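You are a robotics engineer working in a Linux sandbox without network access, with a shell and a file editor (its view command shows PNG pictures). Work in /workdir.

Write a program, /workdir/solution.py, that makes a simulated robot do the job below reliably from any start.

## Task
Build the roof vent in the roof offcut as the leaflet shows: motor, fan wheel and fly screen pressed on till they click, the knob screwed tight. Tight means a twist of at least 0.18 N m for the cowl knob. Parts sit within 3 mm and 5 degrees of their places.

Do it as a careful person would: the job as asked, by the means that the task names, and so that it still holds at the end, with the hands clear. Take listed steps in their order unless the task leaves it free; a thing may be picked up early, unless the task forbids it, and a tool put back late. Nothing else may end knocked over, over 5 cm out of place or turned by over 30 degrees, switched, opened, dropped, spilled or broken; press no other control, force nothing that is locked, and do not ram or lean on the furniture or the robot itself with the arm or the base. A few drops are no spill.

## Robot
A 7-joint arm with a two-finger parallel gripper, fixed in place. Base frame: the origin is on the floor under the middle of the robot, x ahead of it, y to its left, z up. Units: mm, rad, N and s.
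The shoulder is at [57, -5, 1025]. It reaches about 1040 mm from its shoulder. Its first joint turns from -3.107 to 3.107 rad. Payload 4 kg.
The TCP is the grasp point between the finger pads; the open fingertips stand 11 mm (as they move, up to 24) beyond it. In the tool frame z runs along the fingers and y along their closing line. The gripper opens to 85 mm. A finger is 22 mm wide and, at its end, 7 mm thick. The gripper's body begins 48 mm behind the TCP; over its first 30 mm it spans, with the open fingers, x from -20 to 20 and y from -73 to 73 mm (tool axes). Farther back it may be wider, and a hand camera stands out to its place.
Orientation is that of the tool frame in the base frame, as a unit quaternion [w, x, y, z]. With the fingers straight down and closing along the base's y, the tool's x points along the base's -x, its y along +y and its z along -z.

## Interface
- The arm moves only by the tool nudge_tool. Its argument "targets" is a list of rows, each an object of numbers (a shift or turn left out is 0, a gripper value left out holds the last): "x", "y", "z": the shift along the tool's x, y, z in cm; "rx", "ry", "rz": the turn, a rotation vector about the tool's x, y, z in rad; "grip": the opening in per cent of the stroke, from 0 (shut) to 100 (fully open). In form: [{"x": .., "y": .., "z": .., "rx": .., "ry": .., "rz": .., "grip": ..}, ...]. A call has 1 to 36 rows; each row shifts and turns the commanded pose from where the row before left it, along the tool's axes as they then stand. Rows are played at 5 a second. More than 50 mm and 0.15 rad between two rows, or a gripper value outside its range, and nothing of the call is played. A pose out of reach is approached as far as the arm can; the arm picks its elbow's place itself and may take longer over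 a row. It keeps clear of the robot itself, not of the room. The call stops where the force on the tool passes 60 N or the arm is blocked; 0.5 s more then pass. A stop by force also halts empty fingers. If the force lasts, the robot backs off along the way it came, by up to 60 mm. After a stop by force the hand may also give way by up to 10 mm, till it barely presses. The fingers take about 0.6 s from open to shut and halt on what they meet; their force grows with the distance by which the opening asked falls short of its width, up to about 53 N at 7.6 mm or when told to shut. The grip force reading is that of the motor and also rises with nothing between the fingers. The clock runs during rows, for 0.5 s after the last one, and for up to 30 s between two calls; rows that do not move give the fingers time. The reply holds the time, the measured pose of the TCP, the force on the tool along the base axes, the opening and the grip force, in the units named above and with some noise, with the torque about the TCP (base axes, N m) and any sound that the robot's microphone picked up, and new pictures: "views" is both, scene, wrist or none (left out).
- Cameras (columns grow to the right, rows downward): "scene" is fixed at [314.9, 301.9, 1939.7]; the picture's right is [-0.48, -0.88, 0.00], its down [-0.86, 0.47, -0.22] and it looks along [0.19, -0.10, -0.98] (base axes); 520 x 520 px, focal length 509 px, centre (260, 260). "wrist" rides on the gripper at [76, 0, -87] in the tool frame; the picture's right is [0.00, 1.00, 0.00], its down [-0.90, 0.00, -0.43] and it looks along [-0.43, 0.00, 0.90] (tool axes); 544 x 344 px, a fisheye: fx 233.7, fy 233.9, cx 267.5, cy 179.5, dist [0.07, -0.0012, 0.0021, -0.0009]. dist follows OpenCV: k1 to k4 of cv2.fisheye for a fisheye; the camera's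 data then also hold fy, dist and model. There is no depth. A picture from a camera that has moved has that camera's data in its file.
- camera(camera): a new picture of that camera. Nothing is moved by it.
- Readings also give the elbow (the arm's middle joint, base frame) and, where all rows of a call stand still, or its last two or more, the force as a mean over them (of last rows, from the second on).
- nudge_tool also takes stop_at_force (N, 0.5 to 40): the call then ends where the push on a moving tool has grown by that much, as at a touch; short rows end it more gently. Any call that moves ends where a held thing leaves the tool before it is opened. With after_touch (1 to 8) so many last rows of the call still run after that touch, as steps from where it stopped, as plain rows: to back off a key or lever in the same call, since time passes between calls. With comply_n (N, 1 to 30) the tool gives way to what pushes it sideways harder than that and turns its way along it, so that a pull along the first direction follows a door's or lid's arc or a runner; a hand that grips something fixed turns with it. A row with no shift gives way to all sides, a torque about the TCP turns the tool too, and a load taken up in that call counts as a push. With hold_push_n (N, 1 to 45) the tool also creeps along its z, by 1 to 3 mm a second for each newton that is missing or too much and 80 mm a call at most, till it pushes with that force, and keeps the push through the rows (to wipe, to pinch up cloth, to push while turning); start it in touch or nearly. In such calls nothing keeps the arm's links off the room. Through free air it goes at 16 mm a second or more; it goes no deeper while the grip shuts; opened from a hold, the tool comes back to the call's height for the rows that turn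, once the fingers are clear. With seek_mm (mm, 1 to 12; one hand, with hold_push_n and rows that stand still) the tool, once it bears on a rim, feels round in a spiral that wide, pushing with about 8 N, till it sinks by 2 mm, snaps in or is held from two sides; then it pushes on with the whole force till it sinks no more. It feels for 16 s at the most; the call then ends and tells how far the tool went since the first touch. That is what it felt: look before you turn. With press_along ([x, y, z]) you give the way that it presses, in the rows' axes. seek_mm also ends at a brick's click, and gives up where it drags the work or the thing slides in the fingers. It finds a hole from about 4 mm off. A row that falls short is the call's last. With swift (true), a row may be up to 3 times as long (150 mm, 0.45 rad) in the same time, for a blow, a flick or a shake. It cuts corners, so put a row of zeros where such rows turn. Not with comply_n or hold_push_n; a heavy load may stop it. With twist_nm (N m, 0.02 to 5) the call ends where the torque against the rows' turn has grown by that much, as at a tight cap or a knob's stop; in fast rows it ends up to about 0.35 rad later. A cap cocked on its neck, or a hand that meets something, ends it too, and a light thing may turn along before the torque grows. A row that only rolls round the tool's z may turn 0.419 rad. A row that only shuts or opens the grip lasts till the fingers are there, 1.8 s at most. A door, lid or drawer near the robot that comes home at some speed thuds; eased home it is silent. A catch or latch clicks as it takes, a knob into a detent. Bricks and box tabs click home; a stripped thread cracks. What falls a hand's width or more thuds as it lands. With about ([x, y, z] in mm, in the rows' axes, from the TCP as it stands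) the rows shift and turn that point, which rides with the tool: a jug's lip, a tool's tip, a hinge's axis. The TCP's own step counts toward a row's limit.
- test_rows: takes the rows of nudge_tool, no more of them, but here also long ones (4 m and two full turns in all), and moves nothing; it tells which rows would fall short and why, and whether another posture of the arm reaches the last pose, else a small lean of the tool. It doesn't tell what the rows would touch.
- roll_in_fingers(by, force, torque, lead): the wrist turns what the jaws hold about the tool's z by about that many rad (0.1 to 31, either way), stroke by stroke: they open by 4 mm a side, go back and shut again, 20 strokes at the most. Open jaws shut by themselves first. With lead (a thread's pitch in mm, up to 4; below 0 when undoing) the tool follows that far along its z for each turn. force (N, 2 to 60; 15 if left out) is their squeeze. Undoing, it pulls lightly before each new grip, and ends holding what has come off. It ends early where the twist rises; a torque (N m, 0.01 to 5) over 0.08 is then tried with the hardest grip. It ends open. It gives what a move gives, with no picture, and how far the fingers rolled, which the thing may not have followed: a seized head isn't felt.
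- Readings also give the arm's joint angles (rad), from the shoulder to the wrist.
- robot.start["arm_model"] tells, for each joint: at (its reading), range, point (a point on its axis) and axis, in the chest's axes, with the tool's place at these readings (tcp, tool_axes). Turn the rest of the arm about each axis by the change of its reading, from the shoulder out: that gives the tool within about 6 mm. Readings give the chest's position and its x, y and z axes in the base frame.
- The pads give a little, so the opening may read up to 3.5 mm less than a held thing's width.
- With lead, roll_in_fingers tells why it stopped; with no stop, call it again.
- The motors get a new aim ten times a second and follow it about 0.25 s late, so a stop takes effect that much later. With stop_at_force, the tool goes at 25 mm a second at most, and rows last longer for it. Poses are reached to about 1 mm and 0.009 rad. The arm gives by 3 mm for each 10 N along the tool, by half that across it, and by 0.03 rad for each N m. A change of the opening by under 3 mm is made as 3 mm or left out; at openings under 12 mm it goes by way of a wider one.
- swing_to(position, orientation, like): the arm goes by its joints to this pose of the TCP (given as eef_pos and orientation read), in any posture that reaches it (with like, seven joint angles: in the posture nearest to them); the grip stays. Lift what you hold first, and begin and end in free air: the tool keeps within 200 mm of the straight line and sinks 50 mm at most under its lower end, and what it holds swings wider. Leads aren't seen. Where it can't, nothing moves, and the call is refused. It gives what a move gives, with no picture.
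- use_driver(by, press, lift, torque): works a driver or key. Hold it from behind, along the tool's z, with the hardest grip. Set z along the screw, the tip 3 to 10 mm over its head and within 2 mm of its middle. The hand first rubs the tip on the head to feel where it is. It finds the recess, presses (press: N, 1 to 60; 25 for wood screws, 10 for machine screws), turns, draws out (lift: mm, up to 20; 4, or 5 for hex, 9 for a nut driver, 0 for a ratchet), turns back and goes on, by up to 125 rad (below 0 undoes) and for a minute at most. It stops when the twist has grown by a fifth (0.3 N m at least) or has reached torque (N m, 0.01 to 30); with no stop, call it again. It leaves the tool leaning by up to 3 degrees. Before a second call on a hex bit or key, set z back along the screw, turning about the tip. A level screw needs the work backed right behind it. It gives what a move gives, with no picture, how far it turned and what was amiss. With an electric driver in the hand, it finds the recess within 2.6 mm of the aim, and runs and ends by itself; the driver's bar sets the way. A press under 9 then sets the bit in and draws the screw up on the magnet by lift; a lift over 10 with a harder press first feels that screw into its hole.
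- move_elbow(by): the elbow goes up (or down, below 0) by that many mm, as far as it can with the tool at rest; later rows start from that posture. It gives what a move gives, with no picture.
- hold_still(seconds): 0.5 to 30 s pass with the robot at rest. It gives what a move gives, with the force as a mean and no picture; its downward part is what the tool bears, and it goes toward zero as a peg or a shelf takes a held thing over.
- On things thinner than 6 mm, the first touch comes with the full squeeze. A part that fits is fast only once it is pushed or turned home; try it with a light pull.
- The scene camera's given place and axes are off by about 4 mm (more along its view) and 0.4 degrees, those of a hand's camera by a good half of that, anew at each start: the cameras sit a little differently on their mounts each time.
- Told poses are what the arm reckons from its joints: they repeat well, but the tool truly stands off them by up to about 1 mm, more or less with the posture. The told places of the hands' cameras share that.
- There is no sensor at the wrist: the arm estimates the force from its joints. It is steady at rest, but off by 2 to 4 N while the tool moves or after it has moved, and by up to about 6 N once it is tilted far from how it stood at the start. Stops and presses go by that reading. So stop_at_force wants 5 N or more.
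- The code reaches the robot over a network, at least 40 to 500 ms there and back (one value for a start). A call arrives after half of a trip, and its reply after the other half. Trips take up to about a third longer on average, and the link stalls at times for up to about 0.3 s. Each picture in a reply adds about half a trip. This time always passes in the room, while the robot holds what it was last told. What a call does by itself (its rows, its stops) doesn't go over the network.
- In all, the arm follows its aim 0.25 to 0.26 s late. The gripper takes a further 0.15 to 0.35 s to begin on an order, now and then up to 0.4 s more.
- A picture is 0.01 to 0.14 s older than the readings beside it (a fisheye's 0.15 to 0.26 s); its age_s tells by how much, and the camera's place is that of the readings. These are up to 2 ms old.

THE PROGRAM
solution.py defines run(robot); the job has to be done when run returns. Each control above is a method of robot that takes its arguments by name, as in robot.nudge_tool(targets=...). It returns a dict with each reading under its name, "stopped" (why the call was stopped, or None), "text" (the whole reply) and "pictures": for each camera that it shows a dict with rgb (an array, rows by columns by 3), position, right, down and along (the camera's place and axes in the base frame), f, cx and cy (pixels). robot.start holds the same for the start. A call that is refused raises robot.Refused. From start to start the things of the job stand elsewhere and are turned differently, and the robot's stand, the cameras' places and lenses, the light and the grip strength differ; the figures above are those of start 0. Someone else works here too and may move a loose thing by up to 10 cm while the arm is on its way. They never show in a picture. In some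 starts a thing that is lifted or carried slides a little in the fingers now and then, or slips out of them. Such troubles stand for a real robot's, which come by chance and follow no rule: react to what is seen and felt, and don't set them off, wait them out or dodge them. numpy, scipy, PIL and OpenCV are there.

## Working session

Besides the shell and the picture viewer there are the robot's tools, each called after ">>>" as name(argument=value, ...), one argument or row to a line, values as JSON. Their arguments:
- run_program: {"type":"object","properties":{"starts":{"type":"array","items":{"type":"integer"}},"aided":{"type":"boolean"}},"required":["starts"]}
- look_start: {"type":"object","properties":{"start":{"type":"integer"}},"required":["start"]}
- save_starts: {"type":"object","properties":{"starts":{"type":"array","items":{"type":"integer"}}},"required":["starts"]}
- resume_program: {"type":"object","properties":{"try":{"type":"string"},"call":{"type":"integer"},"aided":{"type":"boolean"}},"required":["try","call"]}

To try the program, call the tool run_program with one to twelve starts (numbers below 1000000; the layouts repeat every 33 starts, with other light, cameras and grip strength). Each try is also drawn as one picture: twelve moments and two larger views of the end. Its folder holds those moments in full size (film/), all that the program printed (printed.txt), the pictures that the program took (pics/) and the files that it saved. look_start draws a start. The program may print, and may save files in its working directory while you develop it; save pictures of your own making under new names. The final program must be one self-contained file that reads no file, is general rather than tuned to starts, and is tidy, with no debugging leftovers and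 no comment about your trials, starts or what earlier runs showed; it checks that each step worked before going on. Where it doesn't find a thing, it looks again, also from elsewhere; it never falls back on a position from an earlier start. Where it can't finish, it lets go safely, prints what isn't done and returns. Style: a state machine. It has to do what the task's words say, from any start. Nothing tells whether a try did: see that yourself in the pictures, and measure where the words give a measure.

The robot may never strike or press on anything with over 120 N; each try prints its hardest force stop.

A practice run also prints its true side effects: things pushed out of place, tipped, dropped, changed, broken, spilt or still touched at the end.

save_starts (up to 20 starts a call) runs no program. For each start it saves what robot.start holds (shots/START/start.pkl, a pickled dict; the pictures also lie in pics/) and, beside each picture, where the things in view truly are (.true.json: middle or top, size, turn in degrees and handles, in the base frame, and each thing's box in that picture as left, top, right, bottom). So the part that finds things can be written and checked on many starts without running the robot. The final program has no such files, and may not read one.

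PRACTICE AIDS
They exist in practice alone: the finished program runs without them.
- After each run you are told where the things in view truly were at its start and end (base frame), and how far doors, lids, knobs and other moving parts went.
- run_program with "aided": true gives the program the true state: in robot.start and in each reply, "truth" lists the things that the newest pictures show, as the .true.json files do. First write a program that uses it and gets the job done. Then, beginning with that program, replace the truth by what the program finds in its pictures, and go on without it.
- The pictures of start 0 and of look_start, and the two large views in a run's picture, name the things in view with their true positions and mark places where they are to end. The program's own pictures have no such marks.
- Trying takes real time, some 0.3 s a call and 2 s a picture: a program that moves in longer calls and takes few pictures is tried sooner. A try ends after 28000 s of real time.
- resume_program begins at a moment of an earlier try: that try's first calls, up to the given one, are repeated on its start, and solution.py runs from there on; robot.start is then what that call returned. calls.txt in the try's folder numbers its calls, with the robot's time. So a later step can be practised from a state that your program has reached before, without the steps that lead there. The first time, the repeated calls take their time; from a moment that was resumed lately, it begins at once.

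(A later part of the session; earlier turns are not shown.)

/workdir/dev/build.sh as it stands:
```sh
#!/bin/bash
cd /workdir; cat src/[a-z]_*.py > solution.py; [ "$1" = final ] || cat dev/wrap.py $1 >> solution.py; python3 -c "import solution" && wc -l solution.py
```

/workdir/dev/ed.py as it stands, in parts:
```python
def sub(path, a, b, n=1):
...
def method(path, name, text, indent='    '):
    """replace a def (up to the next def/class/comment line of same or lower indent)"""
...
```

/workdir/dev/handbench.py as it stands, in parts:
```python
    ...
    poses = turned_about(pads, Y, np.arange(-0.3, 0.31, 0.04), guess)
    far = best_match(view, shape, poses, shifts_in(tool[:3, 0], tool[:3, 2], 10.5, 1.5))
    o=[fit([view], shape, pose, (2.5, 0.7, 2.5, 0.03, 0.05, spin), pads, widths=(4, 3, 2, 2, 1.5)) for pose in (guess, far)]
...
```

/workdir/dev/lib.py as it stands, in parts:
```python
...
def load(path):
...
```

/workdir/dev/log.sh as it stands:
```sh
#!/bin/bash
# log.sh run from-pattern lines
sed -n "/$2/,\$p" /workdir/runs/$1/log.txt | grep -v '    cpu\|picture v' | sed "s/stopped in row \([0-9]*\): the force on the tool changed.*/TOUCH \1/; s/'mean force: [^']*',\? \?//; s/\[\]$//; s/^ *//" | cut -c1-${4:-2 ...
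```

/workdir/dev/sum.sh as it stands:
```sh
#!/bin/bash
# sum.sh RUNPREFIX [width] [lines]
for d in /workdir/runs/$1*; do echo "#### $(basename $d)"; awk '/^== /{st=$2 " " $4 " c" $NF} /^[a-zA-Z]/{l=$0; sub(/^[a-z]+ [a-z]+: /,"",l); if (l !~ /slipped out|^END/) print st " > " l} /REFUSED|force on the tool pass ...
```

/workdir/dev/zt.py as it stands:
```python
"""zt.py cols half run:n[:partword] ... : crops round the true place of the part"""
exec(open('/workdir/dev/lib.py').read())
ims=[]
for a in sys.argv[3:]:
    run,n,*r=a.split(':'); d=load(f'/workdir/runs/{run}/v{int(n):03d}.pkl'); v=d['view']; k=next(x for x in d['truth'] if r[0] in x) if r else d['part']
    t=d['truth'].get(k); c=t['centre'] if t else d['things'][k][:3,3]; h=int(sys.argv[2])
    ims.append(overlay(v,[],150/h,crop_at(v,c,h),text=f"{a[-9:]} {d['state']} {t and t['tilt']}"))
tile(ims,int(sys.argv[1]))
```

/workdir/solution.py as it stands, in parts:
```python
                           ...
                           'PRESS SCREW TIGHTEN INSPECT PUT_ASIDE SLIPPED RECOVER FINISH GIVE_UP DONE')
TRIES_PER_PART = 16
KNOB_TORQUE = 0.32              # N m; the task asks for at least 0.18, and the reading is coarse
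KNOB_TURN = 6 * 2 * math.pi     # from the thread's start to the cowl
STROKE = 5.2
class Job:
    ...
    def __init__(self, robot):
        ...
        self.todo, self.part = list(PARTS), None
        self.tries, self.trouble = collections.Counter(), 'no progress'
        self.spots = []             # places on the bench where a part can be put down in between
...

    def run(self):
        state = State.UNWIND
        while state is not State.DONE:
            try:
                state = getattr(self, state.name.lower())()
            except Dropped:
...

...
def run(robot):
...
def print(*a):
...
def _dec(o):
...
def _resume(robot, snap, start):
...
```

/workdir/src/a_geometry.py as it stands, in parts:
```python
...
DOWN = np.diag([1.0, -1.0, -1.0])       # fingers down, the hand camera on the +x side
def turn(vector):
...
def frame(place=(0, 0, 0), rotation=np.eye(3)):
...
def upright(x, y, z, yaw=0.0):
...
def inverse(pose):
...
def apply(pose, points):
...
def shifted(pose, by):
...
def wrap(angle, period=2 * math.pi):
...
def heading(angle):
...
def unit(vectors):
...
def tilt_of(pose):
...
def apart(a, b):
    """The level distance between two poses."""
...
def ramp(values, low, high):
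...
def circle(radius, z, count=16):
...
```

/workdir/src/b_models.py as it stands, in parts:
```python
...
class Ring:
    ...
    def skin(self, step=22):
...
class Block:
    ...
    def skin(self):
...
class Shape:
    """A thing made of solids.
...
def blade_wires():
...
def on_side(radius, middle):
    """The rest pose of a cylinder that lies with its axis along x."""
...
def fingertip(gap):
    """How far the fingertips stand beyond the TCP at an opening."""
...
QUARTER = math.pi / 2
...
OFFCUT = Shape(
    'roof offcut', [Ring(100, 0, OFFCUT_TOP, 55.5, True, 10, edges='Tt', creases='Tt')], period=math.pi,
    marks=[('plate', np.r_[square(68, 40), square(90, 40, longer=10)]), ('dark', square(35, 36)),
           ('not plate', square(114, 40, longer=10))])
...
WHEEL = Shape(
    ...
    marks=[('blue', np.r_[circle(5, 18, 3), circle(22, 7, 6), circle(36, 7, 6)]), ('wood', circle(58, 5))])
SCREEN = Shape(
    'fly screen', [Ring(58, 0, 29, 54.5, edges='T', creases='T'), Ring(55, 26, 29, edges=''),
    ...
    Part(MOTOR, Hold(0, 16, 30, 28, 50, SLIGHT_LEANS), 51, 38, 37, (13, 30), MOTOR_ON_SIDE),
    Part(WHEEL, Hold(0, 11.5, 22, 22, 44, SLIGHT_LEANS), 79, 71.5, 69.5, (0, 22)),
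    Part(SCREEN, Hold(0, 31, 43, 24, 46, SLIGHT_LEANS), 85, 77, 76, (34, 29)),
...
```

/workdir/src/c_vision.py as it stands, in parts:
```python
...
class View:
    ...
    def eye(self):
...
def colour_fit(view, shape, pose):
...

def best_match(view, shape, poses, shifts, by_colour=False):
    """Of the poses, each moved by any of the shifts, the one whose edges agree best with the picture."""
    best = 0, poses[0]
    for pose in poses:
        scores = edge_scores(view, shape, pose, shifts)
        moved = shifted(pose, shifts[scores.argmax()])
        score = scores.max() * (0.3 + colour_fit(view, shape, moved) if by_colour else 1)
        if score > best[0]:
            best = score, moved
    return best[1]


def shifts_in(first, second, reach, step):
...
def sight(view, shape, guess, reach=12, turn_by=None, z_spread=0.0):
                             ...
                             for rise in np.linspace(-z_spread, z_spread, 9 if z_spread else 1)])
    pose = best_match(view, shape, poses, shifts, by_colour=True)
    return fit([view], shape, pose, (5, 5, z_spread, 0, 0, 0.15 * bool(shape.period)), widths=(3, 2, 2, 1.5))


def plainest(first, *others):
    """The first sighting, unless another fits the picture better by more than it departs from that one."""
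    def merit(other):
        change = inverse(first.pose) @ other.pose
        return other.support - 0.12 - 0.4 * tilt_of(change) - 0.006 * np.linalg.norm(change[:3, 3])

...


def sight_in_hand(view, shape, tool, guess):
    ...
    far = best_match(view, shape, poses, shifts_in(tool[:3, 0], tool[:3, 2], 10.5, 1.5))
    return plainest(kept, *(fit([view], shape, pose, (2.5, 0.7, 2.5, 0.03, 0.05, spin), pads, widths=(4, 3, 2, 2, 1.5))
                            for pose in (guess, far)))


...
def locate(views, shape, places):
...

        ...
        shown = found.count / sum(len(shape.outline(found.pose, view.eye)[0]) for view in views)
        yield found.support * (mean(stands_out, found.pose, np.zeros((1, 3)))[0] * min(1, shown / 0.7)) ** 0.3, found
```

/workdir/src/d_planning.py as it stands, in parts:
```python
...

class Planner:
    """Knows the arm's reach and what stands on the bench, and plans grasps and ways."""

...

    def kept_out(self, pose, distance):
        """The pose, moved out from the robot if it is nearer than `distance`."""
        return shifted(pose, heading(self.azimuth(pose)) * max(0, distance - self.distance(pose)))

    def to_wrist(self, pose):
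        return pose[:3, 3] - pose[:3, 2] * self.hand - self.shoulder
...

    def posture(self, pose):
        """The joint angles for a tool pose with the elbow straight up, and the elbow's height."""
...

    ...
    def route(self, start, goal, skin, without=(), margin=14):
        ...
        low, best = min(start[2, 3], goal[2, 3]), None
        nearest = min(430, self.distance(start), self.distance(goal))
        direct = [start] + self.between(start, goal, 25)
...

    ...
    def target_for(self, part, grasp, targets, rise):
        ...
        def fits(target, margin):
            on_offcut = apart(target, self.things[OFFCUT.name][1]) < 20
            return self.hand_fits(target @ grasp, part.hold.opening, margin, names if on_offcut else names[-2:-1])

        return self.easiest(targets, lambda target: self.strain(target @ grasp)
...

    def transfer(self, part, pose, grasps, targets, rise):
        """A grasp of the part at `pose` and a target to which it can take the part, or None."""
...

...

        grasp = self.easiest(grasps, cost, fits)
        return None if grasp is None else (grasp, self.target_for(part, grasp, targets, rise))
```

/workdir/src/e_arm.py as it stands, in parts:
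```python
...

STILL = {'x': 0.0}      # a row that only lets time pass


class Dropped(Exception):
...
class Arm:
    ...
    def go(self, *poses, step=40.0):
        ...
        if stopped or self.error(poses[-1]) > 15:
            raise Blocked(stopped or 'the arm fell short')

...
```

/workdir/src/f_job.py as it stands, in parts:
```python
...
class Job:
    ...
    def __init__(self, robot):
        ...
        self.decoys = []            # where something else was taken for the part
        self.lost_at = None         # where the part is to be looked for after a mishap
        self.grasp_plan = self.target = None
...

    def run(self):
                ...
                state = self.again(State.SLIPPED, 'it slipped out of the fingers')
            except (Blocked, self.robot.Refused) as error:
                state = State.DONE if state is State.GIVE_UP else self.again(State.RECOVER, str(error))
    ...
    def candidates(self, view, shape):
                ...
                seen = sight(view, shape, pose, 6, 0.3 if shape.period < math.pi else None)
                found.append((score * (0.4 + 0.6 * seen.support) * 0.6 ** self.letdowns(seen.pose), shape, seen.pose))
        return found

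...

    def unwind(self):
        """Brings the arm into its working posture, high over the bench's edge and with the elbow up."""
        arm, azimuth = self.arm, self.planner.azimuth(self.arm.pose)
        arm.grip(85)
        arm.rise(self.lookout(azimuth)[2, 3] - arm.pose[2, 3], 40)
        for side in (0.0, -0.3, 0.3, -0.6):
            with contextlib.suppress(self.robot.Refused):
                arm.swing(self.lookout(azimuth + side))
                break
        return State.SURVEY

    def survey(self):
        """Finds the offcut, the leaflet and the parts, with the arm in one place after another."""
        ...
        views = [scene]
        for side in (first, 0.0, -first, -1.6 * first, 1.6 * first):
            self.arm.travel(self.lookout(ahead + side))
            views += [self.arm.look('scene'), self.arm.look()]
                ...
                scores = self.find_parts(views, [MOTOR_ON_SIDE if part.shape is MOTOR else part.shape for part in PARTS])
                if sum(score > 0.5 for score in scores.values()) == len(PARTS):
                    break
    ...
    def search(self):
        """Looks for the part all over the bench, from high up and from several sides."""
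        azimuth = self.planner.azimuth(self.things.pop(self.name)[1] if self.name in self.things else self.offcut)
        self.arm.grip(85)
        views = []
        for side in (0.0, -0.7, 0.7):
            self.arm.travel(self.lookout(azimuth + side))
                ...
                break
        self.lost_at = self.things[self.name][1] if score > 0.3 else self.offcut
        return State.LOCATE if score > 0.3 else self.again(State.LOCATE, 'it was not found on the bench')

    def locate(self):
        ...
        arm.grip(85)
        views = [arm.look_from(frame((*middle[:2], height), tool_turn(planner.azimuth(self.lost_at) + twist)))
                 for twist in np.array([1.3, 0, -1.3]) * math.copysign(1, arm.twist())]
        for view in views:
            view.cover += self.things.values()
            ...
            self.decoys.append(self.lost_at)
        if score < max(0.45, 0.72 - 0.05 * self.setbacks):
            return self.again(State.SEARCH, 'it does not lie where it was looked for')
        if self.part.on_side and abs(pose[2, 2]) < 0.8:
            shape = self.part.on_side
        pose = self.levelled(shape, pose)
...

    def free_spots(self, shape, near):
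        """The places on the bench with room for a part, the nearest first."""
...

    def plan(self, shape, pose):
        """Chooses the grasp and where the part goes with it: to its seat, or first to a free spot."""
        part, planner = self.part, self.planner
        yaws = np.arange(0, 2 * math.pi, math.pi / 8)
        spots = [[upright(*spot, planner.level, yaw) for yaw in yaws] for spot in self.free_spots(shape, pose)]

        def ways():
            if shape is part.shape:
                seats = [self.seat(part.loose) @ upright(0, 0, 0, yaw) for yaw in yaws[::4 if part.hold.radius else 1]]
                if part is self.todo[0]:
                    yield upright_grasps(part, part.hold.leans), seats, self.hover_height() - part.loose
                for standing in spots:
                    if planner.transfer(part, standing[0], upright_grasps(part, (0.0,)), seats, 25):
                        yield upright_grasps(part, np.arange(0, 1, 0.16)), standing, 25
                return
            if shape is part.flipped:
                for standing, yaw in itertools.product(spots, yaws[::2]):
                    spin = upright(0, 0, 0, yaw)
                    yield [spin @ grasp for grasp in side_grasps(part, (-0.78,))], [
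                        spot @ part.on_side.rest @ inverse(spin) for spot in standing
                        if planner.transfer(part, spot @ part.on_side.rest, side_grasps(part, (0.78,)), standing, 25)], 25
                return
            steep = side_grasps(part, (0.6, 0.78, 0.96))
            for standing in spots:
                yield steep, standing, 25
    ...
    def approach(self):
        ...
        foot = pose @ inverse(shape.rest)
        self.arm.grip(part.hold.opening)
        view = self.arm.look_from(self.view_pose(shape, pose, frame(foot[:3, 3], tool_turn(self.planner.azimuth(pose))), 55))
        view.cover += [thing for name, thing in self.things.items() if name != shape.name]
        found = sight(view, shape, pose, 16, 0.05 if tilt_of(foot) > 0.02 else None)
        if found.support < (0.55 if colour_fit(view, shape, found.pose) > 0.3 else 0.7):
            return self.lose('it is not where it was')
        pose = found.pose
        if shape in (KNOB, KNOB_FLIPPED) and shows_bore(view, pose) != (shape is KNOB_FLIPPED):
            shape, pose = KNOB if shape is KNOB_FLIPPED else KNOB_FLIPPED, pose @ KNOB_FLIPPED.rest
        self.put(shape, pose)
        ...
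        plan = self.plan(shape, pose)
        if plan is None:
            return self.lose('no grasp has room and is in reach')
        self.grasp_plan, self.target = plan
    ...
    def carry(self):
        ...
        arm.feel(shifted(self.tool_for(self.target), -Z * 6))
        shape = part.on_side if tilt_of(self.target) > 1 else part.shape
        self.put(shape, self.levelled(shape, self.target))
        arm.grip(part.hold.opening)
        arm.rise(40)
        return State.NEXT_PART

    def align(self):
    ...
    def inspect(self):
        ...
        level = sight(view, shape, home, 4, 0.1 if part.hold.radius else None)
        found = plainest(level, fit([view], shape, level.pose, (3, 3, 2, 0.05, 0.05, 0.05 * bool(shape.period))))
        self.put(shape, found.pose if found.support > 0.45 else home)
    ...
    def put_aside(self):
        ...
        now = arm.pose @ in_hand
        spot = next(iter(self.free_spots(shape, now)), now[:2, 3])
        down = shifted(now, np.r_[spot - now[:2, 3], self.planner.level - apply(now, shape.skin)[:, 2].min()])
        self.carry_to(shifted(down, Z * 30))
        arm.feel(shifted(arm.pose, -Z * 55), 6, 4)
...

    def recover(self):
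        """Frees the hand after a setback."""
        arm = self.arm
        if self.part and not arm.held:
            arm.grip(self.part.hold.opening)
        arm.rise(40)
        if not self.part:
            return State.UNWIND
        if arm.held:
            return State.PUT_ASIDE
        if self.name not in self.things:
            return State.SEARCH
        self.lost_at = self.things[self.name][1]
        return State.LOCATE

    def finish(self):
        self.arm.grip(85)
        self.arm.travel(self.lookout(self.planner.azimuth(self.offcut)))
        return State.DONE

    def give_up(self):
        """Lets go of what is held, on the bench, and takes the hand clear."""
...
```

```bash
cd /workdir; cp -r src /tmp/src_025; cat > /tmp/e.py <<'E'
exec(open('/workdir/dev/ed.py').read())
# models
sub(M,"""SCREEN = Shape(""","""WHEEL_FLIPPED = Shape(
    'fan wheel', WHEEL.solids, blade_wires(), period=math.pi / 3, rest=frame(Z * 22, DOWN),
    marks=[('blue', np.r_[circle(5, 20, 3), circle(22, 15, 6), circle(36, 15, 6)]), ('wood', circle(58, 12))])
SCREEN = Shape(""")
sub(M,"79, 71.5, 69.5, (0, 22)),","79, 71.5, 69.5, (0, 22), None, WHEEL_FLIPPED),")
# vision
method(V,'best_match','''
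def best_match(view, shape, poses, shifts, by_colour=False):
    """Of the poses, each moved by any of the shifts, the one whose edges agree best with the picture."""
    best = 0, poses[0]
    for pose in poses:
        scores = edge_scores(view, shape, pose, shifts)
        moved = shifted(pose, shifts[scores.argmax()])
        score = scores.max() * (0.3 + colour_fit(view, shape, moved) if by_colour else 1)
        if score > best[0]:
            best = score, moved
    return best[1]
''','')
sub(V,"""    pose = best_match(view, shape, poses, shifts, by_colour=True)
    return fit([view], shape, pose, (5, 5, z_spread, 0, 0, 0.15 * bool(shape.period)), widths=(3, 2, 2, 1.5))
""","""    spread = 5, 5, z_spread, 0, 0, 0.15 * bool(shape.period)
    sightings = [fit([view], shape, best_match(view, shape, group, shifts, by_colour=True), spread, widths=(3, 2, 2, 1.5))
                 for group in np.array_split(poses, 1 + len(poses) // 20)]
    return max(sightings, key=lambda found: found.support * (0.3 + colour_fit(view, shape, found.pose)))
""")
sub(V,"def plainest(first, *others):","def plainest(shape, first, *others):")
sub(V,"other.support - 0.12 - 0.4","other.support - 5 / max(shape.radius, 42) - 0.4")
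sub(V,"""    return plainest(kept, *(fit([view], shape, pose, (2.5, 0.7, 2.5, 0.03, 0.05, spin), pads, widths=(4, 3, 2, 2, 1.5))
                            for pose in (guess, far)))""","""    slid = [fit([view], shape, pose, (2.5, 0.7, 2.5, 0.03, 0.05, spin), pads, widths=(4, 3, 2, 2, 1.5))
            for pose in (guess, far)]
    return plainest(shape, kept, *slid)""")
sub(V,"""        yield found.support * (mean(stands_out, found.pose, np.zeros((1, 3)))[0] * min(1, shown / 0.7)) ** 0.3, found""",
"""        plain = mean(stands_out, found.pose, np.zeros((1, 3)))[0] * min(1, shown / 0.7)
        afloat = (apply(found.pose, shape.skin) - apply(pose, shape.skin))[:, 2].mean() / (8 + 0.1 * shape.radius)
        yield found.support * plain ** 0.3 / (1 + afloat ** 2), found""")
sub(J,"plainest(level, ","plainest(shape, level, ")
# planning
sub(P,"""class Planner:""",'''def blade_grasp(lean):
    """The hold on the flipped wheel: across the tip of its first blade, the fingers leaning toward the hub."""
    rotation = tool_turn(math.pi, lean)
    return inverse(WHEEL_FLIPPED.rest) @ frame((42.75, 0, 15.8) - rotation[:, 2] * (fingertip(22) - 8), rotation)


def spins_of(shape):
    """Turns about its axis that leave a part looking the same."""
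    return [upright(0, 0, 0, angle) for angle in np.arange(0, 6.2, shape.period or math.pi / 6)]


def plain_grasps(part, shape):
    """The ways to hold a part so as to move it as it lies."""
    if shape is part.on_side:
        return side_grasps(part, (0.0, 0.25, -0.25, 0.5, -0.5))
    if shape is WHEEL_FLIPPED:
        return [spin @ blade_grasp(lean) for spin in spins_of(shape) for lean in (0.0, 0.3, 0.6)]
    return [inverse(shape.rest) @ grasp for grasp in upright_grasps(part, np.arange(0, 1, 0.16))]


class Planner:''')
sub(P,'''    def kept_out(self, pose, distance):
        """The pose, moved out from the robot if it is nearer than `distance`."""
        return shifted(pose, heading(self.azimuth(pose)) * max(0, distance - self.distance(pose)))

''','')
sub(P,'''    def posture(self, pose):''','''    def wrist_out(self, pose):
        return math.hypot(*self.to_wrist(pose)[:2])

    def kept_out(self, pose, distance):
        """The pose, moved out from the robot if the wrist is nearer to it than `distance`."""
        return shifted(pose, unit(self.to_wrist(pose) * (1, 1, 0)) * max(0, distance - self.wrist_out(pose)))

    def posture(self, pose):''')
sub(P,"min(430, self.distance(start), self.distance(goal))","min(430, self.wrist_out(start), self.wrist_out(goal))")
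sub(P,'''            on_offcut = apart(target, self.things[OFFCUT.name][1]) < 20
            return self.hand_fits(target @ grasp, part.hold.opening, margin, names if on_offcut else names[-2:-1])
''','''            if apart(target, self.things[OFFCUT.name][1]) < 20:
                return self.hand_fits(target @ grasp, part.hold.opening, margin, names)
            return self.hand_fits(target @ grasp, part.hold.opening, margin, [part.shape.name]) \\
                and not self.collides(apply(target, part.shape.skin), margin + 3, [part.shape.name])
''')
sub(P,"def transfer(self, part, pose, grasps, targets, rise):","def transfer(self, part, pose, grasps, targets, rise=25):")
sub(P,'''        return None if grasp is None else (grasp, self.target_for(part, grasp, targets, rise))
''','''        return None if grasp is None else (grasp, self.target_for(part, grasp, targets, rise))

    def righting(self, part, shape, pose, spots):
        """The transfer that takes a lying or flipped part a step toward upright at the first spot that allows it."""
        for standing in spots:
            if shape is part.on_side:
                ways = [(side_grasps(part, (0.6, 0.78, 0.96)), standing)]
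            else:
                if shape is WHEEL_FLIPPED:      # turned like a page, and let go leaning so far that it falls upright
                    grasps = [blade_grasp(1.0)]
                    targets = [spot @ frame(-X * 45.5, turn(-Y * 1.1)) @ frame((45.5, 0, -2)) for spot in standing]
                else:
                    grasps = side_grasps(part, (-0.78,))
                    targets = [spot @ part.on_side.rest for spot in standing
                               if self.transfer(part, spot @ part.on_side.rest, side_grasps(part, (0.78,)), standing)]
                spins = sorted(spins_of(shape), key=lambda spin: min(self.strain(pose @ spin @ grasp) for grasp in grasps))
                ways = [([spin @ grasp for grasp in grasps], [target @ inverse(spin) for target in targets]) for spin in spins]
            for way in ways:
                if found := self.transfer(part, pose, *way):
                    return found
        return None
''')
# arm
sub(A,"""STILL = {'x': 0.0}      # a row that only lets time pass
""","""STILL = {'x': 0.0}      # a row that only lets time pass
FELL_SHORT = 'the arm fell short'
""")
sub(A,"raise Blocked(stopped or 'the arm fell short')","raise Blocked(stopped or FELL_SHORT)")
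# job
sub(J,"except (Blocked, self.robot.Refused) as error:","except (Blocked, self.robot.Refused, ValueError) as error:")
method(J,'unwind','''
    def unwind(self):
        """Brings the arm into its working posture, high over the bench's edge and with the elbow up."""
        arm, azimuth = self.arm, self.planner.azimuth(self.arm.pose)
        with contextlib.suppress(Blocked):
            arm.rise(self.lookout(azimuth)[2, 3] - arm.pose[2, 3], 40)
        for side in (0.0, -0.3, 0.3, -0.6) if arm.pose[2, 3] > self.planner.level + 220 else ():
            with contextlib.suppress(self.robot.Refused):
                arm.swing(self.lookout(azimuth + side))
                break
        return self.way_on()
''')
method(J,'recover','''
    def recover(self):
        """Frees the hand after a setback."""
        arm = self.arm
        if self.part and not arm.held:
            arm.grip(self.part.hold.opening)
        with contextlib.suppress(Blocked):
            arm.rise(40)
        return State.UNWIND if self.trouble == FELL_SHORT else self.way_on()

    def way_on(self):
        """The state with which the work starts, or starts again after a setback."""
        if not self.part:
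            return State.SURVEY
        if self.arm.held:
            return State.PUT_ASIDE
        if self.name not in self.things:
            return State.SEARCH
        self.lost_at = self.things[self.name][1]
        return State.LOCATE
''')
sub(J,"""        for side in (first, 0.0, -first, -1.6 * first, 1.6 * first):
""","""        self.arm.grip(85)
        for side, enough in zip((first, 0.0, -first, -1.6 * first, 1.6 * first), (0.5, 0.5, 0.35, 0.35, 0.35)):
""")
sub(J,"sum(score > 0.5 for score in scores.values())","sum(score > enough for score in scores.values())")
sub(J,"""                found.append((score * (0.4 + 0.6 * seen.support) * 0.6 ** self.letdowns(seen.pose), shape, seen.pose))
""","""                likely = (1 - 0.8 * ramp(apart(pose, self.offcut), 480, 750)) * 0.6 ** self.letdowns(seen.pose)
                found.append((score * (0.4 + 0.6 * seen.support) * likely, shape, seen.pose))
""")
sub(J,"""        self.lost_at = self.things[self.name][1] if score > 0.3 else self.offcut
        return State.LOCATE if score > 0.3 else self.again(State.LOCATE, 'it was not found on the bench')
""","""        nook = min((self.offcut @ frame(heading(side * QUARTER) * 90) for side in range(4)),
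                   key=lambda nook: (self.letdowns(nook), apart(nook, self.lost_at or nook)))
        self.lost_at = self.things[self.name][1] if score > 0.42 * 0.6 ** self.letdowns(nook) else nook
        return State.LOCATE
""")
sub(J,"apart(nook, self.lost_at or nook)","apart(nook, self.lost_at)")
sub(J,"self.lost_at = None         #","self.lost_at = np.eye(4)    #")
sub(J,'''"""Looks for the part all over the bench, from high up and from several sides."""''','''"""Looks for the part all over the bench from high up; if it does not show there, it may lie beside the vent."""''')
sub(J,"""        views = [arm.look_from(frame((*middle[:2], height), tool_turn(planner.azimuth(self.lost_at) + twist)))
                 for twist in np.array([1.3, 0, -1.3]) * math.copysign(1, arm.twist())]
""","""        azimuth, (x, y, _) = planner.azimuth(self.lost_at), middle - self.offcut[:3, 3]
        best = math.atan2(y, x) - azimuth if 40 < math.hypot(x, y) < 160 else 0      # past the vent, not over it
        twists = sorted(sorted(np.arange(-2, 3) * 1.2, key=lambda twist: abs(wrap(twist - best)))[:3], reverse=arm.twist() > 0)
        views = [arm.look_from(frame((*middle[:2], height), tool_turn(azimuth + twist))) for twist in twists]
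""")
sub(J,"""        if score < max(0.45, 0.72 - 0.05 * self.setbacks):
            return self.again(State.SEARCH, 'it does not lie where it was looked for')
""","""        if score < max(0.45, 0.72 - 0.05 * self.setbacks):
            self.lost_at = pose if score >= 0.5 else self.lost_at
            return self.again(State.LOCATE if score >= 0.5 else State.SEARCH, 'it was not seen for certain')
""")
method(J,'free_spots','''
    def free_spots(self, near):
        """The places on the bench that may have room for the part, the nearest first."""
        radius = max(np.abs(self.part.shape.skin[:, :2]).max(), 30)
        outline = np.concatenate([circle(radius * share, 8) for share in (1.0, 0.65, 0.3)])
        return [spot for spot in sorted(self.spots, key=lambda spot: math.dist(spot, near[:2, 3]))
                if math.dist(spot, self.offcut[:2, 3]) > 100
                and not self.planner.collides(outline + (*spot, self.planner.level), 12, [self.name])]
''')
method(J,'plan','''
    def plan(self, shape, pose):
        """Chooses a grasp and a target: the part's seat, a step toward upright, or first a handier spot."""
        part, planner = self.part, self.planner
        yaws = np.arange(0, 2 * math.pi, math.pi / 8)
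        spots = [[upright(*spot, planner.level, yaw) for yaw in yaws] for spot in self.free_spots(pose)]
        seats = [self.seat(part.loose) @ upright(0, 0, 0, yaw) for yaw in yaws[::4 if part.hold.radius else 1]]

        def onward(pose, spots, leans):
            if shape is part.shape:
                return planner.transfer(part, pose, upright_grasps(part, leans), seats, self.hover_height() - part.loose)
            return planner.righting(part, shape, pose, spots)

        found = part is self.todo[0] and onward(pose, spots, part.hold.leans)
        for standing in [] if found else spots:
            targets = [spot @ shape.rest for spot in standing]
            if shape is part.on_side:
                targets = [target for target in targets if onward(target, [standing], None)]
            elif not onward(targets[0], [standing], (0.0,)):
                continue
            if found := planner.transfer(part, pose, plain_grasps(part, shape), targets):
                break
        return found
''')
sub(J,"        if plan is None:\n","        if not plan:\n")
sub(J,"""        shape = part.on_side if tilt_of(self.target) > 1 else part.shape
        self.put(shape, self.levelled(shape, self.target))
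        arm.grip(part.hold.opening)
        arm.rise(40)
        return State.NEXT_PART
""","""        arm.grip(part.hold.opening)
        arm.rise(40)
        for shape in self.lies():
            if abs(shape.rest[2, 2] - self.target[2, 2]) < 0.1:
                self.put(shape, self.levelled(shape, self.target))
                return State.NEXT_PART
        self.lost_at = self.target
        return State.LOCATE
""")
sub(J,"""        spot = next(iter(self.free_spots(shape, now)), now[:2, 3])
        down = shifted(now, np.r_[spot - now[:2, 3], self.planner.level - apply(now, shape.skin)[:, 2].min()])
""","""        drop = apply(now, shape.skin)[:, 2].min() - self.planner.level
        places = [shifted(now, np.r_[spot - now[:2, 3], -drop]) for spot in self.free_spots(now) + [now[:2, 3]]]
        down = min(places, key=lambda place: self.planner.collides(apply(place, shape.skin), 8, [self.name]))
""")
E
python3 /tmp/e.py; dev/build.sh dev/inject.py; grep -n "lost_at" dev/*.py | head
```

```text
1808 solution.py
dev/cases.py:15:                near=t and math.dist(t['centre'][:2],ds[0]['lost_at'][:2,3])<110
dev/lib.py:40:    return views,pl,part,d['lost_at']
dev/wrap.py:35:                              things={k: v[1] for k, v in j.things.items()}, lost_at=j.lost_at), open(f"v{_G['n']:03d}.pkl", 'wb'))
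```

```bash
cd /workdir; cat > /tmp/e.py <<'E'
exec(open('/workdir/dev/ed.py').read())
sub(J,"""        state = State.UNWIND
        while state is not State.DONE:
            try:
""","""        state, steps = State.UNWIND, itertools.count()
        while state is not State.DONE:
            if next(steps) == MOST_STEPS:
                state, self.trouble = State.GIVE_UP, 'no progress'
            try:
""")
sub(J,"TRIES_PER_PART = 16\n","TRIES_PER_PART = 16\nMOST_STEPS = 400\n")
sub(J,"collections.Counter(), 'no progress'","collections.Counter(), ''")
E
python3 /tmp/e.py
cat > dev/resume.py <<'E'
"""resume.py RUN:CALL ... [extra.py] : builds solution.py to go on from the state entered after that call"""
import sys,glob,pickle,subprocess
snaps=[]; extra=''
for a in sys.argv[1:]:
    if a.endswith('.py'): extra=open(a).read(); continue
    run,call,*st=a.split(':')
    fs=sorted(glob.glob(f'/workdir/runs/{run}/s{int(call):04d}_{(st+[""])[0]}*.pkl'),key=lambda f:'next_part' not in f); print(fs)
    snaps.append(pickle.load(open(fs[0],'rb')))
s0=pickle.load(open('/workdir/shots/0/start.pkl','rb'))
start={'arm_model':{k:(v.tolist() if hasattr(v,'tolist') else v) for k,v in s0['arm_model'].items()}}
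open('/tmp/res.py','w').write(f'''
inf = math.inf
_SNAPS = {snaps!r}
_START = {start!r}
def _run(robot):
    _resume(robot, min(_SNAPS, key=lambda s: math.dist(_dec(s['arm'])['pose'][:3, 3], robot.start['eef_pos'])), _START).run()
'''+extra)
subprocess.run(['/workdir/dev/build.sh','/tmp/res.py'])
E
dev/sum.sh 025_start135 150 12; dev/sum.sh 025_start125 150 22; ls runs/025_start134/s02[67]* runs/025_start129/s03[12]*
```

```text
#### 025_start135
set_down body c64 > it did not go onto its seat
carry motor c134 > INJECT fan motor at row 6 of 12
locate motor c138 > FOUND v040 APPROACH c[617.8 229.2 903.5] yaw -161.8 tilt 90 | true [619, 230, 904] yaw 106 tilt 91 err [-1.2 -0.8 -0.5]
carry wheel c212 > INJECT fan wheel at row 7 of 12
locate wheel c216 > it does not lie where it was looked for
locate wheel c216 > FOUND v060 SEARCH nothing | true ([560, 106, 861], 180)
search wheel c223 > FOUND v062 LOCATE c[557.1 104.2 860.5] yaw 31.2 tilt 0 | true [560, 106, 861] yaw 151 tilt 180 err [-2.9 -1.8 -0.5]
locate wheel c227 > FOUND v065 APPROACH c[558.4 105.3 869.7] yaw 31.1 tilt 0.7 | true [560, 106, 861] yaw 151 tilt 180 err [-1.6 -0.7 8.7]
grasp wheel c242 > the grip missed
locate wheel c247 > FOUND v071 APPROACH c[558.9 105. 869.6] yaw 30.7 tilt 0.7 | true [560, 106, 861] yaw 151 tilt 180 err [-1.1 -1. 8.6]
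grasp wheel c262 > the grip missed
locate wheel c267 > FOUND v077 APPROACH c[564.6 93.2 869.6] yaw 28.4 tilt 0.6 | true [566, 94, 861] yaw 148 tilt 180 err [-1.4 -0.8 8.6]
#### 025_start125
carry body c58 > INJECT vent body at row 15 of 18
locate body c62 > FOUND v021 APPROACH c[398.4 399.4 924.1] yaw 38.2 tilt 0.1 | true [399, 400, 924] yaw 128 tilt 0 err [-0.6 -0.6 0.1]
carry motor c168 > INJECT fan motor at row 3 of 13
locate motor c172 > FOUND v052 APPROACH c[409.1 147.3 864.1] yaw -83.7 tilt 90 | true [409, 148, 864] yaw 7 tilt 90 err [ 0.1 -0.7 0.1]
carry wheel c251 > INJECT fan wheel at row 9 of 11
locate wheel c255 > FOUND v072 APPROACH c[368.2 379.2 941.7] yaw 49.9 tilt 4.4 | true [369, 380, 941] yaw 50 tilt 4 err [-0.8 -0.8 0.7]
carry knob c380 > INJECT cowl knob at row 4 of 12
locate knob c384 > it does not lie where it was looked for
locate knob c384 > FOUND v102 SEARCH nothing | true ([269, 165, 859], 180)
search knob c391 > FOUND v108 LOCATE c[262. 169. 866.2] yaw 157.8 tilt 90 | true [269, 165, 859] yaw 78 tilt 180 err [-7. 4. 7.2]
locate knob c401 > FOUND v111 APPROACH c[268.8 164.6 859.3] yaw 0 tilt 0 | true [269, 165, 859] yaw 78 tilt 180 err [-0.2 -0.4 0.3]
approach knob c408 > no grasp has room and is in reach
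locate knob c411 > FOUND v115 APPROACH c[268.9 164.6 859.3] yaw 0 tilt 0 | true [269, 165, 859] yaw 78 tilt 180 err [-0.1 -0.4 0.3]
approach knob c418 > no grasp has room and is in reach
locate knob c421 > FOUND v119 APPROACH c[268.9 164.5 859.3] yaw 0 tilt 0 | true [269, 165, 859] yaw 78 tilt 180 err [-0.1 -0.5 0.3]
approach knob c428 > no grasp has room and is in reach
locate knob c431 > FOUND v123 APPROACH c[268.9 164.5 859.3] yaw 0 tilt 0 | true [269, 165, 859] yaw 78 tilt 180 err [-0.1 -0.5 0.3]
approach knob c438 > no grasp has room and is in reach
locate knob c441 > FOUND v127 APPROACH c[268.9 164.6 859.3] yaw 0 tilt 0 | true [269, 165, 859] yaw 78 tilt 180 err [-0.1 -0.4 0.3]
approach knob c448 > no grasp has room and is in reach
locate knob c451 > FOUND v131 APPROACH c[363.5 272.4 890.3] yaw 44.2 tilt 43.9 | true [269, 165, 859] yaw 78 tilt 180 err [ 94.5 107.4 31.3]
approach knob c458 > it is not where it was
runs/025_start129/s0314_grasp.pkl
runs/025_start129/s0319_carry.pkl
runs/025_start129/s0321_slipped.pkl
runs/025_start129/s0323_locate.pkl
runs/025_start134/s0263_grasp.pkl
runs/025_start134/s0267_carry.pkl
runs/025_start134/s0269_slipped.pkl
runs/025_start134/s0271_locate.pkl
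runs/025_start134/s0278_search.pkl
```

```bash
cd /workdir; python3 dev/resume.py 025_start134:271 025_start135:216 025_start125:384 025_start129:323 025_start130:87; head -3 runs/025_start134/calls.txt; sed -n 271,272p runs/025_start134/calls.txt | cut -c1-150
```

```text
1797 solution.py
['/workdir/runs/025_start134/s0271_locate.pkl']
['/workdir/runs/025_start135/s0216_locate.pkl']
['/workdir/runs/025_start125/s0384_locate.pkl']
['/workdir/runs/025_start129/s0323_locate.pkl']
['/workdir/runs/025_start130/s0087_locate.pkl']
1 1.0 s nudge_tool
2 2.7 s nudge_tool
3 10.9 s swing_to
271 661.2 s nudge_tool
272 662.7 s nudge_tool
```

>>> resume_program(
  try="025_start134",
  call=271,
  aided=true,
)

```text
start 134: the program ran to its end; ended at 1674 s after 367 calls; force stops 0; side effects: none; picture: runs/026_start134/film.png
truly, at the start (base frame, mm): square seal middle [529.0, 380.0, 854.0], turned 152.0 degrees; vent body middle [749.0, 499.0, 876.0], turned -122.0 degrees; vent cowl middle [642.0, -102.0, 870.0], turned 89.0 degrees; fan motor middle [481.0, 43.0, 864.0], turned 73.0 degrees; fan wheel middle [463.0, 148.0, 861.0], turned 8.0 degrees; fly screen middle [505.0, -276.0, 886.0], turned 178.0 degrees; cowl knob middle [502.0, -43.0, 859.0], turned 140.0 degrees; roof offcut middle [665.0, 150.0, 870.0], turned -90.0 degrees
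truly, at the end (base frame, mm): vent body middle [665.0, 150.0, 908.0], turned 179.0 degrees; vent cowl middle [666.0, 150.0, 967.0], turned 111.0 degrees; cowl knob middle [665.0, 150.0, 997.0], turned 146.0 degrees; roof offcut middle [665.0, 150.0, 870.0], turned -90.0 degrees; vent leaflet middle [896.0, 169.0, 983.0], turned -90.0 degrees
The vent is built.
END t 1673.5 calls 638 pictures 113
```

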